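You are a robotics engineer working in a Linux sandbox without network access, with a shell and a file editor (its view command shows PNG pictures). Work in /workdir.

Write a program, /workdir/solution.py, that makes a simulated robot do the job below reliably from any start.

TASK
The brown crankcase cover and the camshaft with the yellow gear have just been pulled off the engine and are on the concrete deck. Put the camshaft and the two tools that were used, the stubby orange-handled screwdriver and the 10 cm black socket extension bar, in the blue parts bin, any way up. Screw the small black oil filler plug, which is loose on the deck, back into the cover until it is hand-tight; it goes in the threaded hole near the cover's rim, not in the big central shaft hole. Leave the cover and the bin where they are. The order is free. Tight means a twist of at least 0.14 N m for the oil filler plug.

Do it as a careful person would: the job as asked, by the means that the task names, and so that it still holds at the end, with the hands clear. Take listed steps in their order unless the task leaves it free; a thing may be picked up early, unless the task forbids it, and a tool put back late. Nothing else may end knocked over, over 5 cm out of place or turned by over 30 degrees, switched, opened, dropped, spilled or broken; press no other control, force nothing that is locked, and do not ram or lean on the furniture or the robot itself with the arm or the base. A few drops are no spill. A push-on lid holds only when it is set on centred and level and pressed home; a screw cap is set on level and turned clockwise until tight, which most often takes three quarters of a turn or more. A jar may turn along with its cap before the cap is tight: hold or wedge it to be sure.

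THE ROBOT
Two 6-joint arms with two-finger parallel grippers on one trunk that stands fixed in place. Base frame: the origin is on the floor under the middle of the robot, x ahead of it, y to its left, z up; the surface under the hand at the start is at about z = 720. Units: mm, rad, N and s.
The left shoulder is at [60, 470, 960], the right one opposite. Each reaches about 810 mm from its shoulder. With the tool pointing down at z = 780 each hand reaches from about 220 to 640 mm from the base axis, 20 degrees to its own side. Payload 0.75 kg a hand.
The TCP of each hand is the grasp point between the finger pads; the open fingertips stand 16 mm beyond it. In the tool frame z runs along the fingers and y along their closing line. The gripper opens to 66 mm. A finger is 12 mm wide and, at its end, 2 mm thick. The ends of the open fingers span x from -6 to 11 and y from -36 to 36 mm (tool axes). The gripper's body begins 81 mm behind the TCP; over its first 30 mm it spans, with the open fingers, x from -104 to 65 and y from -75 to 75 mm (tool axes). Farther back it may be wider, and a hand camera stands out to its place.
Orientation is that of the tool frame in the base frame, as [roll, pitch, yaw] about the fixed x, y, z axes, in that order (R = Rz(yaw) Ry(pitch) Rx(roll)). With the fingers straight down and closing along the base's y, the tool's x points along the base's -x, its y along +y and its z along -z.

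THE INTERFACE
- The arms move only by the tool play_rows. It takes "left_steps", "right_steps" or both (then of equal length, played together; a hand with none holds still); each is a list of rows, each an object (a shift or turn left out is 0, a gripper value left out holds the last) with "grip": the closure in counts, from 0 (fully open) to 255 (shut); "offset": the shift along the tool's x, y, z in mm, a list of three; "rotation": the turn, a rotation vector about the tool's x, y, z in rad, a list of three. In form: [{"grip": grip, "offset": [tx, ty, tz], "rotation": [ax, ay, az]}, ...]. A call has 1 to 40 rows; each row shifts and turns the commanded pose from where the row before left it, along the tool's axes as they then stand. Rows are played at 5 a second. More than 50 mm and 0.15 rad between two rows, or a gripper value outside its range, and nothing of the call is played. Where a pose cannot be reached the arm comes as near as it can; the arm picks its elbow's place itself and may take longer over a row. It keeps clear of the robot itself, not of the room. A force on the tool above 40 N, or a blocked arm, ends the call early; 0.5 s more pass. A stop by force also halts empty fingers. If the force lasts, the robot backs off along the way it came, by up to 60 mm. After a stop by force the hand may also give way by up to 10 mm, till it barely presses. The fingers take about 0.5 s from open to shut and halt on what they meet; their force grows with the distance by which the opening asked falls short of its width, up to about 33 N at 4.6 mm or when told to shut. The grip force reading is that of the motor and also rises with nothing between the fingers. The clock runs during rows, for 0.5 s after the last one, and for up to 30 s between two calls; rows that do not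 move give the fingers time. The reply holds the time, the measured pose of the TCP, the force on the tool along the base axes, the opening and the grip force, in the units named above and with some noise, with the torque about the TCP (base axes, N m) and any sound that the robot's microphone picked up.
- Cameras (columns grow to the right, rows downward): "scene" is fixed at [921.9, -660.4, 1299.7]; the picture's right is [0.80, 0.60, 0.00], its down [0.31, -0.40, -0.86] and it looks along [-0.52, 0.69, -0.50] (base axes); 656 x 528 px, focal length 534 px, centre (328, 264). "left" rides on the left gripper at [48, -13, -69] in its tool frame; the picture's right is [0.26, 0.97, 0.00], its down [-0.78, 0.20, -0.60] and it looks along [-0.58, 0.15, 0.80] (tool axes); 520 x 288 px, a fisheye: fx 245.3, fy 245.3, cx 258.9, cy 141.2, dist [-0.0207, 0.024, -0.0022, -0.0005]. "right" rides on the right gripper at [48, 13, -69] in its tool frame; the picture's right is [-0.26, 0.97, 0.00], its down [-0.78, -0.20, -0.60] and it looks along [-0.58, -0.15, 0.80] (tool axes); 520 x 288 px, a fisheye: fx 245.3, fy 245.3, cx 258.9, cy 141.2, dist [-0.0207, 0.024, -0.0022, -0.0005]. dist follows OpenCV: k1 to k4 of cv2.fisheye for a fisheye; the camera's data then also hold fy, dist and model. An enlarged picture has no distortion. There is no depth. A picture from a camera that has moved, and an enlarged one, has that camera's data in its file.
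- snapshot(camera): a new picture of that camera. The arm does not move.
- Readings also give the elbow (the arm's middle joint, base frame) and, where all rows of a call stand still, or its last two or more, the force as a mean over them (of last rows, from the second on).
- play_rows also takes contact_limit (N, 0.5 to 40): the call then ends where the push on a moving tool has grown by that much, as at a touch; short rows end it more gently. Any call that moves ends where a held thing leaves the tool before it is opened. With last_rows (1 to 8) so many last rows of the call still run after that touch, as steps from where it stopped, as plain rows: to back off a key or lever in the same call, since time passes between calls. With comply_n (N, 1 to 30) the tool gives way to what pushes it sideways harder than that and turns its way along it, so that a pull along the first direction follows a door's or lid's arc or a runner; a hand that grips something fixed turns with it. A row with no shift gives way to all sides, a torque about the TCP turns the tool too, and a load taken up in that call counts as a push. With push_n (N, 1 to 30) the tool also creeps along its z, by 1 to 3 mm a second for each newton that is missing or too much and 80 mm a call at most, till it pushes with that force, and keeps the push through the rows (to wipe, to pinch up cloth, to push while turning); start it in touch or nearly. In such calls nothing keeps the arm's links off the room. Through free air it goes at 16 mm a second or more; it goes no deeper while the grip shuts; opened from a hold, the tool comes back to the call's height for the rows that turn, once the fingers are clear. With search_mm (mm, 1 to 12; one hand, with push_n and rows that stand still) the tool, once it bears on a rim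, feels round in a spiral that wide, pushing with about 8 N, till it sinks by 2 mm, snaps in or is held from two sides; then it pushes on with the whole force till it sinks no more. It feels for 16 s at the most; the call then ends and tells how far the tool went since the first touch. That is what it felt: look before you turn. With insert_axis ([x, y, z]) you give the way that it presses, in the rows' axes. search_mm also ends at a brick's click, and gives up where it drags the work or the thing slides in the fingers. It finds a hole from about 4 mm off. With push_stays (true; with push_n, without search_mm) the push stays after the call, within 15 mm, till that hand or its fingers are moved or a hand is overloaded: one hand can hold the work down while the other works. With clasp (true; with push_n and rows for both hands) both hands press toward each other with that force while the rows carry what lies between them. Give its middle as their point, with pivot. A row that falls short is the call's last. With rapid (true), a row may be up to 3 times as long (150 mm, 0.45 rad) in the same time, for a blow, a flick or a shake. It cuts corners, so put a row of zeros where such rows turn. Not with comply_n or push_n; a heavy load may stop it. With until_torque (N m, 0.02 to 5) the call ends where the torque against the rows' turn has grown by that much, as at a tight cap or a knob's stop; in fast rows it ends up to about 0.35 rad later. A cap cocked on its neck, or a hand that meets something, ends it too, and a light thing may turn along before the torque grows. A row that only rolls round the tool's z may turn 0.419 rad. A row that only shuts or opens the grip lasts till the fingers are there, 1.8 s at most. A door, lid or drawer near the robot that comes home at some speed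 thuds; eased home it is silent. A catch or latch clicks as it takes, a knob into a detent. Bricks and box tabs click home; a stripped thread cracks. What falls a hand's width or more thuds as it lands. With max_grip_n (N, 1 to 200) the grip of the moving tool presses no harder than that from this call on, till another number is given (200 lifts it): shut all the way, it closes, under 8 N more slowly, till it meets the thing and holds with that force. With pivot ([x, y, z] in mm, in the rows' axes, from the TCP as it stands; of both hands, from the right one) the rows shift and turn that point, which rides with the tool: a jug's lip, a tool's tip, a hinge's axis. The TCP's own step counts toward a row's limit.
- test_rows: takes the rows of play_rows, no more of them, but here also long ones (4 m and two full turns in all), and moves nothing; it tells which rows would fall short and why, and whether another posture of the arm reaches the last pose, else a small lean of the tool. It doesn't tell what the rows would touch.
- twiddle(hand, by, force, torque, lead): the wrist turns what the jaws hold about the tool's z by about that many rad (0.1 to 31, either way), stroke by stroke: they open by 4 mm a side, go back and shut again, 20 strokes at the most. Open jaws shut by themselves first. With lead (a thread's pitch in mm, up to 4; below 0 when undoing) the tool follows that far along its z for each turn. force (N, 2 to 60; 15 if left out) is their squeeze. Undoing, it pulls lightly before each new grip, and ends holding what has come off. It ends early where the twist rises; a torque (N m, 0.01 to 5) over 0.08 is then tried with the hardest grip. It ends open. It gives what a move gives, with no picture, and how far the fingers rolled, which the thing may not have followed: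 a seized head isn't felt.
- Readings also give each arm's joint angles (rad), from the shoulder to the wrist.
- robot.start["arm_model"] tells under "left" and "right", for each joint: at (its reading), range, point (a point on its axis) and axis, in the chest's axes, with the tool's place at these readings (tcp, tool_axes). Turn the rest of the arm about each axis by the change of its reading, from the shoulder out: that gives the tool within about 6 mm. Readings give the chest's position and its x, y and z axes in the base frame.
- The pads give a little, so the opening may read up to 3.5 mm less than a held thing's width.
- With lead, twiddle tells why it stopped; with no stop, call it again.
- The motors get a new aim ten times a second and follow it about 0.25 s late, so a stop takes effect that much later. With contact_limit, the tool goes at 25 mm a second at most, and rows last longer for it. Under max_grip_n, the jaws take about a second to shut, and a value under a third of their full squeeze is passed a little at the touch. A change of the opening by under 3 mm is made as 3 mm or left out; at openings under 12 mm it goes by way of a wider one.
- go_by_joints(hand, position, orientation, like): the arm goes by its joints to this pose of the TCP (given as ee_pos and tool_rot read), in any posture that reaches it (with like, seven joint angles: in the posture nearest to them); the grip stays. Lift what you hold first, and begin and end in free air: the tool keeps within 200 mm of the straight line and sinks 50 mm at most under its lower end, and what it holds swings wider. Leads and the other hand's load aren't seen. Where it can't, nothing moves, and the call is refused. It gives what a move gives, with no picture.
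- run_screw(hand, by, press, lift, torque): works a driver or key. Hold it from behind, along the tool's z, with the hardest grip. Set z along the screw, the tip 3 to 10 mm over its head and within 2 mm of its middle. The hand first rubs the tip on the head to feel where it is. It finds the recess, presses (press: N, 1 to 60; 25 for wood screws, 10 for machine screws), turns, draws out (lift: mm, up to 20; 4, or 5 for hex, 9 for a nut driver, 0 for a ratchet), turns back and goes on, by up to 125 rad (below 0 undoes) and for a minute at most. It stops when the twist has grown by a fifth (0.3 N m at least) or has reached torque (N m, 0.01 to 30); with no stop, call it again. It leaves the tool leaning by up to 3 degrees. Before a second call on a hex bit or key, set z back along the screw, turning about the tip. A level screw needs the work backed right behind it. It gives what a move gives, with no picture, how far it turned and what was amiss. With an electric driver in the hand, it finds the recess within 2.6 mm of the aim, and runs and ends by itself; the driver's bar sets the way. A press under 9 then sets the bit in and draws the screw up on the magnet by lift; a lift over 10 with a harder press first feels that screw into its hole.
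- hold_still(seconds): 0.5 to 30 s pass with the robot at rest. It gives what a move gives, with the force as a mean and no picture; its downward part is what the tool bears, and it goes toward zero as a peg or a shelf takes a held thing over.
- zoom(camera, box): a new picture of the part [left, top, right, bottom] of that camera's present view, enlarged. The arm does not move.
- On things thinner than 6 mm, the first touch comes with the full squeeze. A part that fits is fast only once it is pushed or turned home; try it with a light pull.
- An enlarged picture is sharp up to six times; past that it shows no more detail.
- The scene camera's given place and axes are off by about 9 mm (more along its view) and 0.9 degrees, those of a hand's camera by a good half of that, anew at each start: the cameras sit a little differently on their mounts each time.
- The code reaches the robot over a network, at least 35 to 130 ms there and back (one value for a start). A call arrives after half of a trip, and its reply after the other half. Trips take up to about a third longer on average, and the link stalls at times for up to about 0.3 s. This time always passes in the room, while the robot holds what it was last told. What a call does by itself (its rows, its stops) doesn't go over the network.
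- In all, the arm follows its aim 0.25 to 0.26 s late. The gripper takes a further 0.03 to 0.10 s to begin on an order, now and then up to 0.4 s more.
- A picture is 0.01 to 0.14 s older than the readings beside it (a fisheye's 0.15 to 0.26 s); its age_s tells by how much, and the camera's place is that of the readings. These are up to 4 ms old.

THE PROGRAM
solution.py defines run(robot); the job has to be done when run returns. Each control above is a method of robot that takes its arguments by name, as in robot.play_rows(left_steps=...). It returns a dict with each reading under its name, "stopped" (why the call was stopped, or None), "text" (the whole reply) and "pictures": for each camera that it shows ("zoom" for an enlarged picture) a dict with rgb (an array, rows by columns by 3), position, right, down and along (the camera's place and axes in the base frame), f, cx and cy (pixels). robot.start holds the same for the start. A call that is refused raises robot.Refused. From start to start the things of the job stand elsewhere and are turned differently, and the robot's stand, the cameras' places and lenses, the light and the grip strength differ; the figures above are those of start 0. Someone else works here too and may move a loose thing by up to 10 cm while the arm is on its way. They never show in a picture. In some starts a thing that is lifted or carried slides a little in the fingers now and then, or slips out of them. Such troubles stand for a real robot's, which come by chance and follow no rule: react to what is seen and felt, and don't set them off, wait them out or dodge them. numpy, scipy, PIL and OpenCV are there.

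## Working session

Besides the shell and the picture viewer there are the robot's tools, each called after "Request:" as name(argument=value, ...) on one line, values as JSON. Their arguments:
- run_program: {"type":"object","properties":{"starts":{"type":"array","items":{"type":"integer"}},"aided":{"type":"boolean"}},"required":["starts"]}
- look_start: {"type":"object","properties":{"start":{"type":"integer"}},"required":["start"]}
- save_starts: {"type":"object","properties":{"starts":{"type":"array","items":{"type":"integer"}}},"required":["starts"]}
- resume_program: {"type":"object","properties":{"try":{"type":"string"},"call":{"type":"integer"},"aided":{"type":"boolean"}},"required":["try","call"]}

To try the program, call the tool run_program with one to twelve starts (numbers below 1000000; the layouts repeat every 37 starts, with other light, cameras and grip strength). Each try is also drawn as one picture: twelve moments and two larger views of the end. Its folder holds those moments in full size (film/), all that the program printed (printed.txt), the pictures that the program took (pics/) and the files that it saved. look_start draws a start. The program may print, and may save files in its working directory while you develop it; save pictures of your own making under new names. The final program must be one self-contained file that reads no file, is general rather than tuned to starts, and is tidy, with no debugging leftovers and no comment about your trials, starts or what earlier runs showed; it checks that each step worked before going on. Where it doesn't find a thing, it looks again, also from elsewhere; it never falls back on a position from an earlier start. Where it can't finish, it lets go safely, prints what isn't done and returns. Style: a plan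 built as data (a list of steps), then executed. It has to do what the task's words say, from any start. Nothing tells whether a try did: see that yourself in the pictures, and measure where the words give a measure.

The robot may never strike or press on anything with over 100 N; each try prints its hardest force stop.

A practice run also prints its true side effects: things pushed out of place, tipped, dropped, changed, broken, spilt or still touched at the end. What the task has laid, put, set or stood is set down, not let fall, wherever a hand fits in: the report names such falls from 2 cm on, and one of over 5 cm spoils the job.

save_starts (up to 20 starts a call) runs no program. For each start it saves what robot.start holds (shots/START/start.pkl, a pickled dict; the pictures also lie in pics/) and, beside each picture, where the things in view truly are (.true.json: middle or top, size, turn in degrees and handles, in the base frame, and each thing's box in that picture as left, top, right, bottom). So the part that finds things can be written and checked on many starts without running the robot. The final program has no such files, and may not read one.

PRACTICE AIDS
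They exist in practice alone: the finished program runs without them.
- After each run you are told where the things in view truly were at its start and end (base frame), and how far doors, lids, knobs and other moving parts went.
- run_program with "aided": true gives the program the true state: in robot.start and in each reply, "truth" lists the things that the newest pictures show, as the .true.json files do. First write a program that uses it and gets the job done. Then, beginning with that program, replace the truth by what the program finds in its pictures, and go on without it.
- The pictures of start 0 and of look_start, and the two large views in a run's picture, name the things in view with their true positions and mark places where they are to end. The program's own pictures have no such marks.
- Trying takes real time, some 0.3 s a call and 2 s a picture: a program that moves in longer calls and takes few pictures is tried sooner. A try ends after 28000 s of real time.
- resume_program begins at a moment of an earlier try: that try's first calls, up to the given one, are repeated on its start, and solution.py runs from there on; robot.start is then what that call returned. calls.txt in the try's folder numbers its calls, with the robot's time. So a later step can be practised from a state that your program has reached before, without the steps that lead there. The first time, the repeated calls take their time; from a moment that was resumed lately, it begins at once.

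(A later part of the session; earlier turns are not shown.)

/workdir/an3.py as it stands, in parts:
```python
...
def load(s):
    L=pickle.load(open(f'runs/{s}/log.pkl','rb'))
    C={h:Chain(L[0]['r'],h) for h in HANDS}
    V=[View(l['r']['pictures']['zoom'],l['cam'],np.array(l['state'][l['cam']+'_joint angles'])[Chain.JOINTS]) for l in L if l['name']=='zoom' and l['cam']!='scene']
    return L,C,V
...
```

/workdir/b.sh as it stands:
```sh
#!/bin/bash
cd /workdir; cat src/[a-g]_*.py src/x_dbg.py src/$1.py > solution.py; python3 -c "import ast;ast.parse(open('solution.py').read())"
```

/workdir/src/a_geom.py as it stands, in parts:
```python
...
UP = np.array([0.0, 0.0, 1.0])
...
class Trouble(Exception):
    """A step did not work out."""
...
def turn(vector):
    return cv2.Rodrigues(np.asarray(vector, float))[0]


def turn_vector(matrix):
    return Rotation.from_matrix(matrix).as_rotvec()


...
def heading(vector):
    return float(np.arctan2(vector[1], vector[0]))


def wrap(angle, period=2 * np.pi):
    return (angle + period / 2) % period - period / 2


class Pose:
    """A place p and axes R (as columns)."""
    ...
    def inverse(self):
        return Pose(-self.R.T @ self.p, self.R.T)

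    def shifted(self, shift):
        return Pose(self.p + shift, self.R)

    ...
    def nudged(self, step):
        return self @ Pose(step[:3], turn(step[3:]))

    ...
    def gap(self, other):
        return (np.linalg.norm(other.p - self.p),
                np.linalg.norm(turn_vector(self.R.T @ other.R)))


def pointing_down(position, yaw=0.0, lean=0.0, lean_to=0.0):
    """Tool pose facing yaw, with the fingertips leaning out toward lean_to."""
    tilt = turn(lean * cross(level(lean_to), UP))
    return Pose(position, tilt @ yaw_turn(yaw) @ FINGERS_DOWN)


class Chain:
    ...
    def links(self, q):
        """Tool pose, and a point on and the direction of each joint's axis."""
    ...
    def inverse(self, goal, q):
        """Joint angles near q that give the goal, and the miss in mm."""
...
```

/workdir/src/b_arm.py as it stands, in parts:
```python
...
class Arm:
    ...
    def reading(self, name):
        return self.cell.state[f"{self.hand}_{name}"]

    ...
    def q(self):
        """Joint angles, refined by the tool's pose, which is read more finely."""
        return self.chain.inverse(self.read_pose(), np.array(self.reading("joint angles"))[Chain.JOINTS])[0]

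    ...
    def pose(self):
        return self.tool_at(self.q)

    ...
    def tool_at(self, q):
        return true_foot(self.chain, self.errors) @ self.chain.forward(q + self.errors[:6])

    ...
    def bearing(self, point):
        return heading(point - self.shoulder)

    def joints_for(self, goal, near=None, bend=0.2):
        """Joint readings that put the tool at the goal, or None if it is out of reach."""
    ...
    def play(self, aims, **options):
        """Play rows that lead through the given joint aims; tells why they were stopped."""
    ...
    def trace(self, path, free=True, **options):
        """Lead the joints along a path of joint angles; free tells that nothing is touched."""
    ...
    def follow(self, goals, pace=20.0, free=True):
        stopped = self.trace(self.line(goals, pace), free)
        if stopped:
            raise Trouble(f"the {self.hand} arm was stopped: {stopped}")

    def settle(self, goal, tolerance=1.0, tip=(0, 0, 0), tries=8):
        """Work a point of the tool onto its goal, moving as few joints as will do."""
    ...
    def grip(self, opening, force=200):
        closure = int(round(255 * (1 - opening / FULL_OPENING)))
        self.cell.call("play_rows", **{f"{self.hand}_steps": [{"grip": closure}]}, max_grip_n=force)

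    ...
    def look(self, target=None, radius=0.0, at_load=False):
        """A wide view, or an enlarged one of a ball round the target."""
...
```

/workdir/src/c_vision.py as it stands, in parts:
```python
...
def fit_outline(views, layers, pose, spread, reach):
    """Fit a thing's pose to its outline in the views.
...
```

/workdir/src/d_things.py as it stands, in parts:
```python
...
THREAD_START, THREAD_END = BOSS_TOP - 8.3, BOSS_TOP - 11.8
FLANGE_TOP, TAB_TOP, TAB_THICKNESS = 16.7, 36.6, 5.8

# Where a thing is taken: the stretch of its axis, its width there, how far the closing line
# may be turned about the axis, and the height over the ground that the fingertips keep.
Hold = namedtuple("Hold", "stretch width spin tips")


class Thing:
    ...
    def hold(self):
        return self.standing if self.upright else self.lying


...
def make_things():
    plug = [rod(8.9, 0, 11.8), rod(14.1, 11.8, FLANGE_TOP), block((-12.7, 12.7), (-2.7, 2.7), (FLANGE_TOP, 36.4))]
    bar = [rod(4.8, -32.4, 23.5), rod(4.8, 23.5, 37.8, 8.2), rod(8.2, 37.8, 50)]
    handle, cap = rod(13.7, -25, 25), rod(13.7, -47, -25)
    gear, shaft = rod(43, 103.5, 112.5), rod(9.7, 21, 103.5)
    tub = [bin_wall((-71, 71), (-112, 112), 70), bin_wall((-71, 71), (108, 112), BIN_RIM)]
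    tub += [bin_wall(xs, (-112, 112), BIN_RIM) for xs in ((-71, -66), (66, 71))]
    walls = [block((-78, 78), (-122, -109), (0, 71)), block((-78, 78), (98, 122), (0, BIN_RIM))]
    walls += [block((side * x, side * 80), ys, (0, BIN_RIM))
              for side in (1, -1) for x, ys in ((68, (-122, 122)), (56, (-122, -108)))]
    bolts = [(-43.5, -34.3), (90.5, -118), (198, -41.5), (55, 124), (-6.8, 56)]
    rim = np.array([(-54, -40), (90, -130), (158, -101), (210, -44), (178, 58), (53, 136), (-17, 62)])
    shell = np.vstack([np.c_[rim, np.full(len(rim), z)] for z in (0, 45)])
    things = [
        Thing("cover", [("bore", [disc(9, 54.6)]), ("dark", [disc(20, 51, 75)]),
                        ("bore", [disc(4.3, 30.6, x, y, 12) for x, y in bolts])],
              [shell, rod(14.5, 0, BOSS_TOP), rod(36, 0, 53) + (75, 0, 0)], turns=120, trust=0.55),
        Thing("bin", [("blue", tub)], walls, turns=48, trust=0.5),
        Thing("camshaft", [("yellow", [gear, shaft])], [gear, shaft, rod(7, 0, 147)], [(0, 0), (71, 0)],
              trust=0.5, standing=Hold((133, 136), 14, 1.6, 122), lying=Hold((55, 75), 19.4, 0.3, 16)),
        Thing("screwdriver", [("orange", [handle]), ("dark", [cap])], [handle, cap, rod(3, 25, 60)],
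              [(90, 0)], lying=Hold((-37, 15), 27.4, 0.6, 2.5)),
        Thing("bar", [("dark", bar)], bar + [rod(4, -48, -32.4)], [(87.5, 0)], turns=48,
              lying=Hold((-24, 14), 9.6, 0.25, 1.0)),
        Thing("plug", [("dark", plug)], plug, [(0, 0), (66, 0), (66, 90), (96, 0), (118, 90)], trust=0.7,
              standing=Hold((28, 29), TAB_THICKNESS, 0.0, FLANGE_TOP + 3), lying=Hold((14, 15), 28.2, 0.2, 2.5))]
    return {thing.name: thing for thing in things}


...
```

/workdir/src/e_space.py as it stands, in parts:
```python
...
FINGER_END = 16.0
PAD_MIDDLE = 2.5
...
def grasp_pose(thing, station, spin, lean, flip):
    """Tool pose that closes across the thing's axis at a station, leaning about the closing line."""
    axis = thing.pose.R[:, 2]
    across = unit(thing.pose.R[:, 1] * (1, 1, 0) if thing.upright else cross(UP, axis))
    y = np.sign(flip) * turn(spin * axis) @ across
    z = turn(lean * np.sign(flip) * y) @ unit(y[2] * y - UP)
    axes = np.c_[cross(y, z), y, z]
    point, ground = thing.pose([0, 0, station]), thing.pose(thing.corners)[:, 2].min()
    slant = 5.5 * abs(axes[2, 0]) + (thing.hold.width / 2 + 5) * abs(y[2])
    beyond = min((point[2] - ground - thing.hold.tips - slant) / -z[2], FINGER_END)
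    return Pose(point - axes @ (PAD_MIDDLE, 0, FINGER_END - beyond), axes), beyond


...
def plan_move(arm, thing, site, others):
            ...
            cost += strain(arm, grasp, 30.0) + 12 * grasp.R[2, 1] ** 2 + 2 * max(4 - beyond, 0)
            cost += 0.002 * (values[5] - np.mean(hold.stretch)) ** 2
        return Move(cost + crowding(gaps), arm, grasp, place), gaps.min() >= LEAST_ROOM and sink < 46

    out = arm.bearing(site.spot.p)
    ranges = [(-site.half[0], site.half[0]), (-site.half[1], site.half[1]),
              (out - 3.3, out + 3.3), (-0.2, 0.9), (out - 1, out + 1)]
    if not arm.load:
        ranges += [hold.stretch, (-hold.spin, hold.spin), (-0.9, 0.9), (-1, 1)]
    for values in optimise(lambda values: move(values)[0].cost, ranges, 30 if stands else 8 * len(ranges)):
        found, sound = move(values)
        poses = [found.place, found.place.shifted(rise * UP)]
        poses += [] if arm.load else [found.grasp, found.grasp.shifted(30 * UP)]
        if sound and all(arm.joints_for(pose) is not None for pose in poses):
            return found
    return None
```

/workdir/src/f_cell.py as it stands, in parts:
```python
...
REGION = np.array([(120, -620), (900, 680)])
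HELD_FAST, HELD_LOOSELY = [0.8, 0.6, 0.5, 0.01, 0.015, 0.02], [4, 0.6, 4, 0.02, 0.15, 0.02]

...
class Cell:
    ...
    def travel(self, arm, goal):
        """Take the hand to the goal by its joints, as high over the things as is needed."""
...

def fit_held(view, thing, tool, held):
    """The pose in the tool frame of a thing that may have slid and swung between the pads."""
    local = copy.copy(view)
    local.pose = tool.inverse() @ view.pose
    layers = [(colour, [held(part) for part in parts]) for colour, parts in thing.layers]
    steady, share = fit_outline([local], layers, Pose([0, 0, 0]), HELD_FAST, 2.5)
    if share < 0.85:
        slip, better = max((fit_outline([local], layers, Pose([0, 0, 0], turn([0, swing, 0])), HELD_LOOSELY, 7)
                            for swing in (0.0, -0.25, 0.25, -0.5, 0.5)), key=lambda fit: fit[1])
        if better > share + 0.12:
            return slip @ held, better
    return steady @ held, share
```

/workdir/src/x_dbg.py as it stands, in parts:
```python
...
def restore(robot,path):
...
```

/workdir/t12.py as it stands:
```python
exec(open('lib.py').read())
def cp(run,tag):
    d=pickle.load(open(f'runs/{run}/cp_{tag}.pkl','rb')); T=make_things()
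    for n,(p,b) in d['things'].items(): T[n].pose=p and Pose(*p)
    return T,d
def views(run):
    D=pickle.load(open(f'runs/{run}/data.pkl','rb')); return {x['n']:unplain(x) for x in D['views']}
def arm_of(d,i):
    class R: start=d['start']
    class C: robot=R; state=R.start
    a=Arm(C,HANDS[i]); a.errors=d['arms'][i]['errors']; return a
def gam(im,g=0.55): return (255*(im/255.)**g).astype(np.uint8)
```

View /workdir/v/m.png

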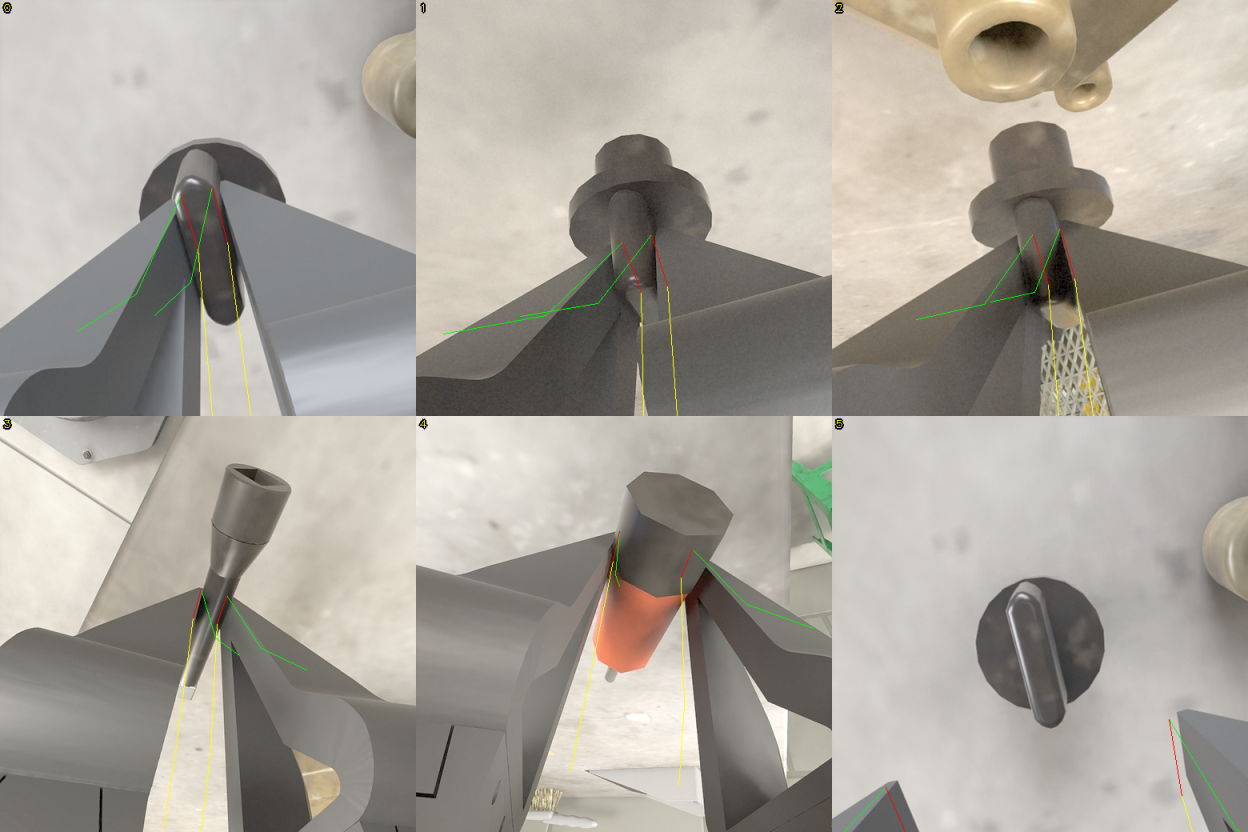

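```bash
cd /workdir && export OMP_NUM_THREADS=1 OPENBLAS_NUM_THREADS=1 && python3 - <<'EOF'
s=open('src/d_things.py').read()
s=s.replace('''# Where a thing is taken: the stretch of its axis, its width there, how far the closing line
# may be turned about the axis, and the height over the ground that the fingertips keep.
Hold = namedtuple("Hold", "stretch width spin tips")''','''# Where a thing is taken: the stretch of its axis, its width there, how far the closing line
# may be turned about the axis, the height over the ground that the fingertips keep, and the
# range of the hand's lean (below 0 the camera is on the low side and sees the thing's foot).
Hold = namedtuple("Hold", "stretch width spin tips lean", defaults=((-0.9, 0.9),))''')
s=s.replace("standing=Hold((28, 29), TAB_THICKNESS, 0.0, FLANGE_TOP + 3), lying=Hold((14, 15), 28.2, 0.2, 2.5))]","standing=Hold((28, 29), TAB_THICKNESS, 0.0, FLANGE_TOP + 3, (-0.9, -0.4)),\n              lying=Hold((14, 15), 28.2, 0.2, 2.5))]")
open('src/d_things.py','w').write(s)
s=open('src/e_space.py').read()
s=s.replace("z = turn(lean * np.sign(flip) * y) @","z = turn(lean * y) @").replace("(-hold.spin, hold.spin), (-0.9, 0.9), (-1, 1)]","(-hold.spin, hold.spin), hold.lean, (-1, 1)]")
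open('src/e_space.py','w').write(s)
s=open('src/f_cell.py').read()
s=s.replace("HELD_FAST, HELD_LOOSELY = [0.8, 0.6, 0.5, 0.01, 0.015, 0.02], [4, 0.6, 4, 0.02, 0.15, 0.02]","IN_HAND = [0.8, 0.6, 4, 0.015, 0.05, 0.02]")
a=s.index("def fit_held")
s=s[:a]+'''def fit_held(view, thing, tool, held):
    """The pose in the tool frame of a thing that may have slid down and swung between the pads."""
    down = -(held.R @ thing.pose.R.T)[:, 2]
    pads = Pose([PAD_MIDDLE, 0, 8], turn([0, np.arctan2(down[0], down[2]), 0]))
    local = copy.copy(view)
    local.pose = (tool @ pads).inverse() @ view.pose
    layers = [(colour, [(pads.inverse() @ held)(part) for part in parts]) for colour, parts in thing.layers]
    fits = []
    for swing, slide in itertools.product((0.0, -0.25, 0.25, -0.5, 0.5), (0, 9)):
        slip, share = fit_outline([local], layers, Pose([0, 0, slide], turn([0, swing, 0])), IN_HAND, 6)
        fits.append((share - 0.2 * abs(swing) - 0.005 * slide, pads @ slip @ pads.inverse() @ held))
        if share > 0.85:
            break
    return max(fits, key=lambda fit: fit[0])[::-1]
'''
open('src/f_cell.py','w').write(s)
EOF
cat > t11.py <<'EOF'
exec(open('t12.py').read())
for run,n0,ns in (('013_start1',87,(91,97)),('013_start6',62,(66,72)),('013_start14',62,(66,72))):
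    V=views(run); T,d=cp(run,'in'); a=arm_of(d,1); T0,_=cp(run,'survey'); p=T0['plug']
    v=V[ns[0]]; g=a.tool_at(v.q).shifted(-30*UP); held=g.inverse()@p.pose; held=held.shifted([0,-held.p[1],0]); print(run,held.p)
    for n in ns:
        v=V[n]; h,s=fit_held(v,p,a.tool_at(v.q),held); print('  ',n,h.p,round(s,2),np.degrees(turn_vector(h.R@held.R.T))); p.pose=p.pose@held.inverse()@h; held=h
EOF
python3 t11.py
cat > src/x_exp7.py <<'EOF'
def tw(arm): return -np.dot(arm.reading('moment'),arm.pose.R[:,2])
def T2(cell):
    o=''
    for t in cell.state.get('truth',[]):
        if t['name'] in('oil filler plug','crankcase cover'): o+=' %s %s yaw %s t%s |'%(t['name'][:3],t['centre'],t['yaw'],t['tilt'])
    return o
def fork_pose(arm,cover,bottom):
    for lean in np.radians(np.arange(0,56,1.0)):
        crossing=cover.pose([0,0,bottom+FLANGE_TOP+12+2*lean]); out=arm.bearing(crossing)
        tool=pointing_down(crossing,out,lean,out).nudged([0,0,8.5-7.5*lean-FINGER_END,0,0,0])
        if arm.joints_for(tool,bend=0.3) is not None: return tool,lean
def run(robot):
    s=14 if robot.start['right_ee_pos'][0]>625 else 6
    cell=restore(robot,f'/workdir/runs/013_start{s}/cp_in.pkl'); arm=cell.arms[1]; cover=cell.things['cover']; arm.load=None
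    try:
        tool,lean=fork_pose(arm,cover,THREAD_START); w=8+10*lean; trace('lean',np.degrees(lean),w,arm.pose.gap(tool))
        arm.grip(w+6); roll=lambda a:tool.nudged([0,0,0,0,0,a])
        back=lambda P:P.nudged([0,0,-22,0,0,0])
        arm.follow([back(arm.pose)],pace=8); arm.follow([back(roll(-np.pi/2)),back(roll(-np.pi*0.85))])
        trace(T2(cell))
        start=-np.pi*0.85
        for stroke in range(3):
            arm.grip(w+12); arm.settle(back(roll(start)),2.0,tries=3); arm.follow([roll(start)],pace=5); ok=arm.settle(roll(start),1.0,(0,0,12)); trace('engaged',ok,arm.pose([0,0,12])-roll(start)([0,0,12]),T2(cell))
            arm.grip(w)
            for k in range(10):
                arm.play([arm.aim+np.eye(6)[5]*0.13*i*arm.side*arm.side*SG(arm) for i in (1,2,3,4,4,4)])
                r=heading((tool.inverse()@arm.pose).R[:,0])
                print('   roll %.0f tw %.2f w %.1f d'%(np.degrees(r),tw(arm),arm.opening),arm.pose([0,0,12])-tool([0,0,12]),T2(cell))
                if tw(arm)>0.4: raise Trouble('tight')
            arm.grip(w+12); arm.follow([back(arm.pose)],pace=8); arm.follow([back(roll(a)) for a in (1,0,-1,-2)])
            pl=[t for t in cell.state['truth'] if t['name']=='oil filler plug'][0]; out=arm.bearing(tool.p); psi=wrap(out-np.radians(pl['yaw']),np.pi)
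            start=np.arctan2(np.sin(psi)*np.cos(lean),np.cos(psi)); start=start-np.pi if start>0.35 else max(start,-2.7); trace('next',np.degrees(start),T2(cell)); arm.follow([back(roll(start))])
    except Exception: traceback.print_exc(file=__import__('sys').stdout)
    arm.look(cover.pose([0,0,70]),40)
def SG(arm): return np.sign(arm.chain.links(arm.q)[2][5]@arm.pose.R[:,2])
EOF
./b.sh x_exp7; tail -2 runs/013_start14/calls.txt runs/013_start6/calls.txt 2>/dev/null || (tail -n2 runs/013_start14/calls.txt; tail -n2 runs/013_start6/calls.txt)
```

```text
013_start1 [-1.8  0.  35.6]
   91 [-2.5  0.9 36.4] 1.0 [-0.4 -0.8 -0.1]
   97 [-0.  -0.5 40. ] 0.95 [0.6 3.7 0.1]
013_start6 [16.9  0.  32.4]
   66 [17.4  0.7 33.1] 1.0 [-0.2 -0.1  0.1]
   72 [17.2  0.6 32.4] 0.9 [ 0.1  0.4 -0. ]
013_start14 [22.9  0.  29.1]
   66 [22.  -0.6 28.1] 0.98 [ 0.2  0.5 -0.1]
   72 [21.8 -0.3 27.7] 1.0 [-0.1  0.4  0.1]
78 123.3 s hold_still
79 123.3 s zoom
76 124.2 s hold_still
77 124.3 s zoom
```

Request:
resume_program(try="runs/013_start14", call=79, aided=true)

```text
start 14: the program ran to its end; ended at 191 s after 39 calls; force stops 0; side effects: oil plug is still touched; picture: runs/014_start14/film.png
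truly, at the start (base frame, mm): camshaft middle [351.0, 253.0, 793.0], turned -14.0 degrees; parts bin top [646.0, 289.0, 724.0], turned 159.0 degrees; stubby screwdriver middle [370.0, 441.0, 734.0], turned 55.0 degrees; parts bin middle [646.0, 289.0, 782.0], turned 159.0 degrees; extension bar middle [340.0, 40.0, 729.0], turned -109.0 degrees; crankcase cover middle [567.0, -49.0, 748.0], turned 161.0 degrees; oil filler plug middle [650.0, -240.0, 738.0], turned 0.0 degrees
truly, at the end (base frame, mm): camshaft middle [351.0, 253.0, 793.0], turned -14.0 degrees; parts bin top [646.0, 289.0, 724.0], turned 159.0 degrees; stubby screwdriver middle [370.0, 441.0, 734.0], turned 55.0 degrees; parts bin middle [646.0, 289.0, 782.0], turned 159.0 degrees; extension bar middle [340.0, 40.0, 729.0], turned -109.0 degrees; crankcase cover middle [572.0, -48.0, 748.0], turned 161.0 degrees; oil filler plug middle [659.0, -35.0, 784.0], turned -22.0 degrees; plaster flake middle [454.0, 659.0, 721.0], turned -40.0 degrees
 -49.0, 748.0] yaw 161.0 t0 | oil [654.0, -36.0, 784.0] yaw 106.0 t0 |
  [105 173s] engaged True [ 0.6 -0.4 -1. ]  cra [569.0, -48.0, 748.0] yaw 161.0 t0 | oil [656.0, -34.0, 784.0] yaw 106.0 t0 |
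   roll -33 tw 0.01 w 15.8 d [4.5 0.1 3.3]  cra [570.0, -48.0, 748.0] yaw 161.0 t0 | oil [657.0, -34.0, 784.0] yaw 93.0 t0 |
   roll -4 tw 0.13 w 15.1 d [ 2.9 -1.1 -4.2]  cra [570.0, -48.0, 748.0] yaw 161.0 t0 | oil [657.0, -34.0, 784.0] yaw 75.0 t0 |
   roll 26 tw 0.13 w 16.3 d [ 2.4 -1.5 -4.2]  cra [570.0, -47.0, 748.0] yaw 161.0 t0 | oil [657.0, -34.0, 784.0] yaw 52.0 t0 |
   roll 55 tw 0.06 w 16.6 d [-0.8  2.7 -3.2]  cra [571.0, -46.0, 748.0] yaw 161.0 t0 | oil [658.0, -32.0, 784.0] yaw 13.0 t0 |
   roll 85 tw -0.01 w 16.6 d [-3.1  7.4 -2.3]  cra [572.0, -47.0, 748.0] yaw 161.0 t0 | oil [659.0, -33.0, 784.0] yaw -14.0 t0 |
  [112 185s] STOPPED play_rows stopped in row 6 (right hand): the held thing left the tool; the commanded pose is now the measured one
   roll 115 tw 0.02 w 14.7 d [-3.1 11.2  0.7]  cra [572.0, -47.0, 748.0] yaw 161.0 t0 | oil [659.0, -34.0, 784.0] yaw -24.0 t0 |
   roll 145 tw -0.02 w 14.5 d [-3.3 13.6  3.8]  cra [572.0, -47.0, 748.0] yaw 161.0 t0 | oil [659.0, -34.0, 784.0] yaw -24.0 t0 |
   roll 174 tw 0.13 w 14.4 d [-1.6 15.1  7.1]  cra [571.0, -47.0, 748.0] yaw 161.0 t0 | oil [658.0, -34.0, 784.0] yaw -22.0 t0 |
  [115 189s] TEXT right hand out of reach, approached as far as the arm can: row 1 (row 1: joint 6 at its end (1 is at the shoulder); short by 2.0 mm and 0.14 rad)
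   roll 174 tw 0.20 w 14.4 d [-1.6 15.   7.1]  cra [571.0, -47.0, 748.0] yaw 161.0 t0 | oil [658.0, -34.0, 784.0] yaw -22.0 t0 |
  [116 190s] TEXT right hand out of reach, approached as far as the arm can: row 1 (row 1: joint 6 at its end (1 is at the shoulder); short by 1.0 mm and 0.105 rad)
   roll 175 tw 0.11 w 14.4 d [-1.5 15.1  7.4]  cra [571.0, -47.0, 748.0] yaw 161.0 t0 | oil [658.0, -34.0, 784.0] yaw -22.0 t0 |
Traceback (most recent call last):
  File "solution.py", line 1378, in run
    arm.grip(w+12); arm.follow([back(arm.pose)],pace=8); arm.follow([back(roll(a)) for a in (1,0,-1,-2)])
                    ~~~~~~~~~~^^^^^^^^^^^^^^^^^^^^^^^^^
  File "solution.py", line 428, in follow
    stopped = self.trace(self.line(goals, pace), free)
                         ~~~~~~~~~^^^^^^^^^^^^^
  File "solution.py", line 423, in line
    raise Trouble(f"the {self.hand} arm cannot reach {goal.p.round()}")
<run_path>.Trouble: the right arm cannot reach [626. -35. 831.]
```

```bash
cd /workdir && head -34 runs/014_start14/printed.txt; python3 -c "
import pickle,numpy as np
s=pickle.load(open('shots/0/start.pkl','rb')); m=s['arm_model']['right']; np.set_printoptions(precision=2,suppress=True)
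print(np.array(m['point'])[[4,5,6]],np.array(m['axis'])[[4,5,6]],m['tcp'],m['tool_axes'])"
```

```text
  [79 123s] lean 42.0 15.330382858376185 (np.float64(5.060157945410018), np.float64(0.060400486850937414))
  [82 132s]  cra [566.0, -50.0, 748.0] yaw 161.0 t0 | oil [653.0, -37.0, 786.0] yaw 37.0 t0 |
  [84 135s] engaged True [-0.1 -0.2 -0.8]  cra [566.0, -50.0, 748.0] yaw 161.0 t0 | oil [653.0, -37.0, 786.0] yaw 37.0 t0 |
   roll -123 tw 0.02 w 15.6 d [ 1.6  0.6 -0.8]  cra [566.0, -50.0, 748.0] yaw 161.0 t0 | oil [653.0, -37.0, 786.0] yaw -2.0 t0 |
   roll -94 tw 0.12 w 15.9 d [ 2.3 -0.9 -1.5]  cra [566.0, -50.0, 748.0] yaw 161.0 t0 | oil [653.0, -37.0, 786.0] yaw -46.0 t0 |
   roll -63 tw -0.01 w 16.3 d [ 2.7 -1.9 -1.9]  cra [566.0, -50.0, 748.0] yaw 161.0 t0 | oil [653.0, -37.0, 785.0] yaw -74.0 t0 |
  [89 143s] STOPPED play_rows stopped in row 5 (right hand): the held thing left the tool; the commanded pose is now the measured one
   roll -36 tw 0.09 w 14.8 d [ 3.4 -2.7 -2.1]  cra [567.0, -49.0, 748.0] yaw 161.0 t0 | oil [654.0, -36.0, 785.0] yaw -99.0 t0 |
   roll -6 tw -0.04 w 15.1 d [ 2.1 -1.1 -2.1]  cra [567.0, -49.0, 748.0] yaw 161.0 t0 | oil [654.0, -36.0, 785.0] yaw -107.0 t0 |
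   roll 24 tw 0.05 w 15.3 d [ 1.6 -1.3 -1.9]  cra [567.0, -49.0, 748.0] yaw 161.0 t0 | oil [654.0, -36.0, 785.0] yaw -135.0 t0 |
   roll 53 tw 0.19 w 16.2 d [ 0.9 -0.4 -1.8]  cra [567.0, -49.0, 748.0] yaw 161.0 t0 | oil [654.0, -36.0, 785.0] yaw -179.0 t0 |
   roll 83 tw 0.11 w 15.6 d [ 1.4  0.8 -0.9]  cra [567.0, -49.0, 748.0] yaw 161.0 t0 | oil [654.0, -36.0, 785.0] yaw 137.0 t0 |
   roll 113 tw 0.11 w 15.4 d [ 1.5  1.4 -0.3]  cra [567.0, -49.0, 748.0] yaw 161.0 t0 | oil [654.0, -36.0, 784.0] yaw 113.0 t0 |
  [95 153s] STOPPED play_rows stopped in row 1 (right hand): the held thing left the tool; the commanded pose is now the measured one
   roll 118 tw 0.05 w 15.1 d [ 1.9  1.  -0.1]  cra [567.0, -49.0, 748.0] yaw 161.0 t0 | oil [654.0, -36.0, 784.0] yaw 108.0 t0 |
  [99 165s] next -63.59193084509451  cra [567.0, -49.0, 748.0] yaw 161.0 t0 | oil [654.0, -36.0, 784.0] yaw 106.0 t0 |
  [105 173s] engaged True [ 0.6 -0.4 -1. ]  cra [569.0, -48.0, 748.0] yaw 161.0 t0 | oil [656.0, -34.0, 784.0] yaw 106.0 t0 |
   roll -33 tw 0.01 w 15.8 d [4.5 0.1 3.3]  cra [570.0, -48.0, 748.0] yaw 161.0 t0 | oil [657.0, -34.0, 784.0] yaw 93.0 t0 |
   roll -4 tw 0.13 w 15.1 d [ 2.9 -1.1 -4.2]  cra [570.0, -48.0, 748.0] yaw 161.0 t0 | oil [657.0, -34.0, 784.0] yaw 75.0 t0 |
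   roll 26 tw 0.13 w 16.3 d [ 2.4 -1.5 -4.2]  cra [570.0, -47.0, 748.0] yaw 161.0 t0 | oil [657.0, -34.0, 784.0] yaw 52.0 t0 |
   roll 55 tw 0.06 w 16.6 d [-0.8  2.7 -3.2]  cra [571.0, -46.0, 748.0] yaw 161.0 t0 | oil [658.0, -32.0, 784.0] yaw 13.0 t0 |
   roll 85 tw -0.01 w 16.6 d [-3.1  7.4 -2.3]  cra [572.0, -47.0, 748.0] yaw 161.0 t0 | oil [659.0, -33.0, 784.0] yaw -14.0 t0 |
  [112 185s] STOPPED play_rows stopped in row 6 (right hand): the held thing left the tool; the commanded pose is now the measured one
   roll 115 tw 0.02 w 14.7 d [-3.1 11.2  0.7]  cra [572.0, -47.0, 748.0] yaw 161.0 t0 | oil [659.0, -34.0, 784.0] yaw -24.0 t0 |
   roll 145 tw -0.02 w 14.5 d [-3.3 13.6  3.8]  cra [572.0, -47.0, 748.0] yaw 161.0 t0 | oil [659.0, -34.0, 784.0] yaw -24.0 t0 |
   roll 174 tw 0.13 w 14.4 d [-1.6 15.1  7.1]  cra [571.0, -47.0, 748.0] yaw 161.0 t0 | oil [658.0, -34.0, 784.0] yaw -22.0 t0 |
  [115 189s] TEXT right hand out of reach, approached as far as the arm can: row 1 (row 1: joint 6 at its end (1 is at the shoulder); short by 2.0 mm and 0.14 rad)
   roll 174 tw 0.20 w 14.4 d [-1.6 15.   7.1]  cra [571.0, -47.0, 748.0] yaw 161.0 t0 | oil [658.0, -34.0, 784.0] yaw -22.0 t0 |
  [116 190s] TEXT right hand out of reach, approached as far as the arm can: row 1 (row 1: joint 6 at its end (1 is at the shoulder); short by 1.0 mm and 0.105 rad)
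   roll 175 tw 0.11 w 14.4 d [-1.5 15.1  7.4]  cra [571.0, -47.0, 748.0] yaw 161.0 t0 | oil [658.0, -34.0, 784.0] yaw -22.0 t0 |
Traceback (most recent call last):
  File "solution.py", line 1378, in run
    arm.grip(w+12); arm.follow([back(arm.pose)],pace=8); arm.follow([back(roll(a)) for a in (1,0,-1,-2)])
                    ~~~~~~~~~~^^^^^^^^^^^^^^^^^^^^^^^^^
[[ 212.8 -208.4  317.1]
 [ 262.7 -123.   332.1]
 [ 262.2 -124.   227.4]] [[ 0.5   0.85  0.15]
 [-0.86  0.5  -0.  ]
 [-0.01 -0.01 -1.  ]] [261.7, -124.9, 132.4] [[-1.0, -0.0005, 0.0044], [-0.0005, 1.0, -0.0095], [-0.0044, -0.0095, -0.9999]]
```

```bash
cd /workdir && python3 - <<'EOF'
s=open('src/x_exp7.py').read()
a=s.index("        arm.grip(w+6)"); b=s.index("    except Exception")
s=s[:a]+'''        arm.grip(w+6); roll=lambda a:tool.nudged([0,0,0,0,0,a])
        back=lambda P:P.nudged([0,0,-22,0,0,0]); e5=np.eye(6)[5]*SG(arm); print('sg',SG(arm))
        arm.follow([back(arm.pose)],pace=8); q=arm.joints_for(tool); qb=arm.joints_for(back(tool))
        for stroke in range(3):
            q[5]=qb[5]=-2.95*SG(arm); cell.travel(arm,arm.tool_at(qb)); g=arm.tool_at(q)
            arm.settle(back(g),2.0,tries=3); arm.follow([g],pace=5); ok=arm.settle(g,1.0,(0,0,12)); trace('engaged',ok,arm.pose([0,0,12])-g([0,0,12]),T2(cell))
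            arm.grip(0,FORCE)
            for k in range(15):
                if arm.play([arm.aim+e5*0.131*i for i in (1,2,3,3)]): arm.aim=arm.q
                r=heading((tool.inverse()@arm.pose).R[:,0])
                print('   roll %.0f tw %.2f w %.1f f %.0f d'%(np.degrees(r),tw(arm),arm.opening,arm.reading('grasp_force')),arm.pose([0,0,12])-tool([0,0,12]),T2(cell))
                if tw(arm)>0.45: raise Trouble('tight')
            arm.grip(w+6); arm.follow([back(arm.pose)],pace=8)
'''+s[b:]+"FORCE=8\n"
open('src/x_exp7.py','w').write(s)
EOF
./b.sh x_exp7
```

```text
(no output)
```

Request:
resume_program(try="runs/013_start14", call=79, aided=true)

```text
start 14: the program ran to its end; ended at 252 s after 78 calls; force stops 0; side effects: none; picture: runs/015_start14/film.png
truly, at the start (base frame, mm): camshaft middle [351.0, 253.0, 793.0], turned -14.0 degrees; parts bin top [646.0, 289.0, 724.0], turned 159.0 degrees; stubby screwdriver middle [370.0, 441.0, 734.0], turned 55.0 degrees; parts bin middle [646.0, 289.0, 782.0], turned 159.0 degrees; extension bar middle [340.0, 40.0, 729.0], turned -109.0 degrees; crankcase cover middle [567.0, -49.0, 748.0], turned 161.0 degrees; oil filler plug middle [650.0, -240.0, 738.0], turned 0.0 degrees
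truly, at the end (base frame, mm): camshaft middle [351.0, 253.0, 793.0], turned -14.0 degrees; parts bin top [646.0, 289.0, 724.0], turned 159.0 degrees; stubby screwdriver middle [370.0, 441.0, 734.0], turned 55.0 degrees; parts bin middle [646.0, 289.0, 782.0], turned 159.0 degrees; extension bar middle [340.0, 40.0, 729.0], turned -109.0 degrees; crankcase cover middle [567.0, -48.0, 748.0], turned 161.0 degrees; oil filler plug middle [654.0, -34.0, 782.0], turned 54.0 degrees
.0] yaw 101.0 t0 |
   roll 143 tw 0.15 w 10.3 f 6 d [1.7 1.3 0.7]  cra [567.0, -49.0, 748.0] yaw 161.0 t0 | oil [654.0, -35.0, 782.0] yaw 80.0 t0 |
   roll 165 tw 0.18 w 8.5 f 6 d [1.6 1.2 1.7]  cra [567.0, -49.0, 748.0] yaw 161.0 t0 | oil [654.0, -35.0, 782.0] yaw 58.0 t0 |
  [138 227s] engaged False [0.1 0.1 1.5]  cra [567.0, -49.0, 748.0] yaw 161.0 t0 | oil [654.0, -35.0, 782.0] yaw 59.0 t0 |
   roll -150 tw 0.17 w 12.4 f 7 d [ 2.1 -0.8  4.9]  cra [567.0, -49.0, 748.0] yaw 161.0 t0 | oil [654.0, -35.0, 782.0] yaw 54.0 t0 |
  [141 231s] STOPPED play_rows stopped in row 3 (right hand): the held thing left the tool; the commanded pose is now the measured one
   roll -137 tw 0.06 w 0.0 f 3 d [ 4.3 -2.7  7.4]  cra [567.0, -48.0, 748.0] yaw 161.0 t0 | oil [654.0, -35.0, 782.0] yaw 54.0 t0 |
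   roll -115 tw 0.06 w 0.0 f 3 d [ 4.3 -3.5  5.8]  cra [567.0, -48.0, 748.0] yaw 161.0 t0 | oil [654.0, -35.0, 782.0] yaw 54.0 t0 |
   roll -92 tw 0.08 w 0.0 f 3 d [ 4.3 -4.2  6.6]  cra [567.0, -48.0, 748.0] yaw 161.0 t0 | oil [654.0, -35.0, 782.0] yaw 54.0 t0 |
   roll -70 tw 0.09 w 0.0 f 3 d [ 4.2 -2.9  6.9]  cra [567.0, -48.0, 748.0] yaw 161.0 t0 | oil [654.0, -35.0, 782.0] yaw 54.0 t0 |
   roll -48 tw 0.12 w 0.0 f 3 d [ 4.5 -1.8  9. ]  cra [567.0, -48.0, 748.0] yaw 161.0 t0 | oil [654.0, -35.0, 782.0] yaw 54.0 t0 |
   roll -25 tw 0.10 w 0.0 f 3 d [ 4.7 -3.   7.6]  cra [567.0, -48.0, 748.0] yaw 161.0 t0 | oil [654.0, -35.0, 782.0] yaw 54.0 t0 |
   roll -2 tw 0.15 w 0.0 f 2 d [ 6.4 -6.3  7.2]  cra [567.0, -48.0, 748.0] yaw 161.0 t0 | oil [654.0, -35.0, 782.0] yaw 54.0 t0 |
   roll 21 tw 0.18 w 0.0 f 2 d [ 8.1 -7.8  7.4]  cra [567.0, -48.0, 748.0] yaw 161.0 t0 | oil [654.0, -34.0, 782.0] yaw 54.0 t0 |
   roll 43 tw 0.04 w 0.0 f 3 d [ 8.4 -8.   7.3]  cra [567.0, -48.0, 748.0] yaw 161.0 t0 | oil [654.0, -34.0, 782.0] yaw 54.0 t0 |
   roll 66 tw 0.01 w 0.0 f 2 d [ 8.8 -9.3  5.9]  cra [567.0, -48.0, 748.0] yaw 161.0 t0 | oil [654.0, -34.0, 782.0] yaw 54.0 t0 |
   roll 88 tw 0.13 w 0.0 f 3 d [ 8.  -9.5  5.6]  cra [567.0, -48.0, 748.0] yaw 161.0 t0 | oil [654.0, -34.0, 782.0] yaw 54.0 t0 |
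   roll 111 tw 0.12 w 0.0 f 2 d [ 4.7 -4.3  6.1]  cra [567.0, -48.0, 748.0] yaw 161.0 t0 | oil [654.0, -34.0, 782.0] yaw 54.0 t0 |
   roll 133 tw -0.06 w 0.0 f 3 d [ 4.7 -3.1  6.5]  cra [567.0, -48.0, 748.0] yaw 161.0 t0 | oil [654.0, -34.0, 782.0] yaw 54.0 t0 |
   roll 156 tw -0.03 w 0.0 f 3 d [ 4.5 -3.2  8.8]  cra [567.0, -48.0, 748.0] yaw 161.0 t0 | oil [654.0, -34.0, 782.0] yaw 54.0 t0 |
```

```bash
cd /workdir && head -28 runs/015_start14/printed.txt | sed 's/\.0\b//g'
```

```text
  [79 123s] lean 42 15.330382858376185 (np.float64(5.141564288750019), np.float64(0.060401866040719156))
sg 1
  [85 136s] engaged True [ 0.4  0.5 -0.7]  cra [566, -50, 748] yaw 161 t0 | oil [653, -37, 786] yaw 37 t0 |
   roll -151 tw 0.19 w 10 f 9 d [ 0.1  0.9 -0.9]  cra [566, -50, 748] yaw 161 t0 | oil [653, -37, 786] yaw 12 t0 |
   roll -128 tw 0.11 w 12.6 f 8 d [ 0.6  0.5 -0.4]  cra [566, -50, 748] yaw 161 t0 | oil [653, -37, 786] yaw -7 t0 |
   roll -106 tw 0.24 w 13.9 f 7 d [ 1.5 -0.1 -0.1]  cra [566, -50, 748] yaw 161 t0 | oil [653, -37, 786] yaw -34 t0 |
   roll -83 tw 0.12 w 14.1 f 9 d [ 1.5 -0.6  0.3]  cra [566, -50, 748] yaw 161 t0 | oil [653, -37, 785] yaw -60 t0 |
   roll -60 tw 0.04 w 14.1 f 8 d [ 1.5 -0.1  1.2]  cra [566, -50, 748] yaw 161 t0 | oil [653, -37, 785] yaw -78 t0 |
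   roll -37 tw -0.07 w 12.4 f 6 d [ 1.7 -0.1  0.5]  cra [566, -49, 748] yaw 161 t0 | oil [653, -36, 785] yaw -100 t0 |
   roll -15 tw 0.00 w 8.8 f 6 d [ 1.2  0.4 -0.6]  cra [566, -49, 748] yaw 161 t0 | oil [653, -36, 785] yaw -124 t0 |
   roll 7 tw 0.09 w 7.2 f 7 d [ 0.7  0.3 -1. ]  cra [566, -50, 748] yaw 161 t0 | oil [653, -37, 785] yaw -149 t0 |
   roll 30 tw 0.31 w 10.9 f 10 d [ 0.8  0.7 -1.3]  cra [566, -50, 748] yaw 161 t0 | oil [653, -37, 785] yaw -172 t0 |
   roll 52 tw 0.22 w 14.1 f 10 d [ 0.7  0.3 -1.6]  cra [566, -50, 748] yaw 161 t0 | oil [653, -37, 785] yaw 168 t0 |
   roll 75 tw 0.16 w 15.8 f 7 d [ 0.5  0.2 -1.8]  cra [566, -50, 748] yaw 161 t0 | oil [653, -37, 785] yaw 146 t0 |
   roll 98 tw 0.14 w 14.7 f 6 d [ 0.4  1.9 -1.3]  cra [566, -50, 748] yaw 161 t0 | oil [653, -37, 784] yaw 121 t0 |
   roll 120 tw 0.13 w 13.2 f 6 d [0.2 2.9 0.2]  cra [566, -50, 748] yaw 161 t0 | oil [653, -37, 784] yaw 102 t0 |
   roll 143 tw 0.09 w 10.7 f 6 d [1.2 3.1 2.2]  cra [566, -50, 748] yaw 161 t0 | oil [653, -37, 784] yaw 81 t0 |
   roll 165 tw -0.01 w 8.2 f 5 d [2.1 2.1 2.9]  cra [566, -50, 748] yaw 161 t0 | oil [653, -37, 784] yaw 54 t0 |
  [109 178s] engaged True [-0.2  0.8  0.3]  cra [566, -50, 748] yaw 161 t0 | oil [653, -37, 784] yaw 54 t0 |
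   roll -151 tw 0.33 w 8.7 f 19 d [0.2 0.6 0.3]  cra [566, -49, 748] yaw 161 t0 | oil [653, -37, 784] yaw 14 t0 |
   roll -128 tw 0.17 w 10.7 f 10 d [1.4 0.5 1.1]  cra [566, -49, 748] yaw 161 t0 | oil [653, -36, 784] yaw -8 t0 |
   roll -105 tw 0.19 w 11.5 f 9 d [1.8 0.  0.8]  cra [567, -49, 748] yaw 161 t0 | oil [654, -36, 784] yaw -33 t0 |
   roll -83 tw 0.12 w 11.7 f 10 d [ 1.9 -0.4  0.9]  cra [567, -49, 748] yaw 161 t0 | oil [654, -36, 783] yaw -58 t0 |
   roll -60 tw 0.16 w 12.4 f 7 d [ 2.6 -0.4  1.5]  cra [567, -49, 748] yaw 161 t0 | oil [654, -35, 783] yaw -77 t0 |
   roll -37 tw 0.02 w 11.8 f 6 d [ 2.2 -0.7  1. ]  cra [567, -49, 748] yaw 161 t0 | oil [654, -35, 783] yaw -98 t0 |
   roll -14 tw 0.01 w 8.5 f 6 d [1.5 0.5 0.8]  cra [567, -49, 748] yaw 161 t0 | oil [654, -35, 783] yaw -126 t0 |
   roll 7 tw 0.20 w 7.2 f 6 d [0.8 1.  0.3]  cra [567, -49, 748] yaw 161 t0 | oil [654, -35, 783] yaw -148 t0 |
   roll 30 tw 0.21 w 10.2 f 7 d [1.2 0.9 0.4]  cra [567, -49, 748] yaw 161 t0 | oil [654, -35, 783] yaw -167 t0 |
```

```bash
cd /workdir && sed -n 29,36p runs/015_start14/printed.txt | sed 's/\.0\b//g'
```

```text
   roll 52 tw 0.19 w 12.2 f 9 d [1.5 0.2 0.4]  cra [567, -49, 748] yaw 161 t0 | oil [654, -35, 783] yaw 173 t0 |
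   roll 75 tw 0.18 w 12.2 f 9 d [1.4 0.3 0.2]  cra [567, -49, 748] yaw 161 t0 | oil [654, -35, 783] yaw 146 t0 |
   roll 98 tw -0.05 w 10.9 f 6 d [1.2 0.7 0.7]  cra [567, -49, 748] yaw 161 t0 | oil [654, -35, 782] yaw 120 t0 |
   roll 120 tw 0.15 w 10.8 f 6 d [1.6 1.  0.9]  cra [567, -49, 748] yaw 161 t0 | oil [654, -35, 782] yaw 101 t0 |
   roll 143 tw 0.15 w 10.3 f 6 d [1.7 1.3 0.7]  cra [567, -49, 748] yaw 161 t0 | oil [654, -35, 782] yaw 80 t0 |
   roll 165 tw 0.18 w 8.5 f 6 d [1.6 1.2 1.7]  cra [567, -49, 748] yaw 161 t0 | oil [654, -35, 782] yaw 58 t0 |
  [138 227s] engaged False [0.1 0.1 1.5]  cra [567, -49, 748] yaw 161 t0 | oil [654, -35, 782] yaw 59 t0 |
   roll -150 tw 0.17 w 12.4 f 7 d [ 2.1 -0.8  4.9]  cra [567, -49, 748] yaw 161 t0 | oil [654, -35, 782] yaw 54 t0 |
```

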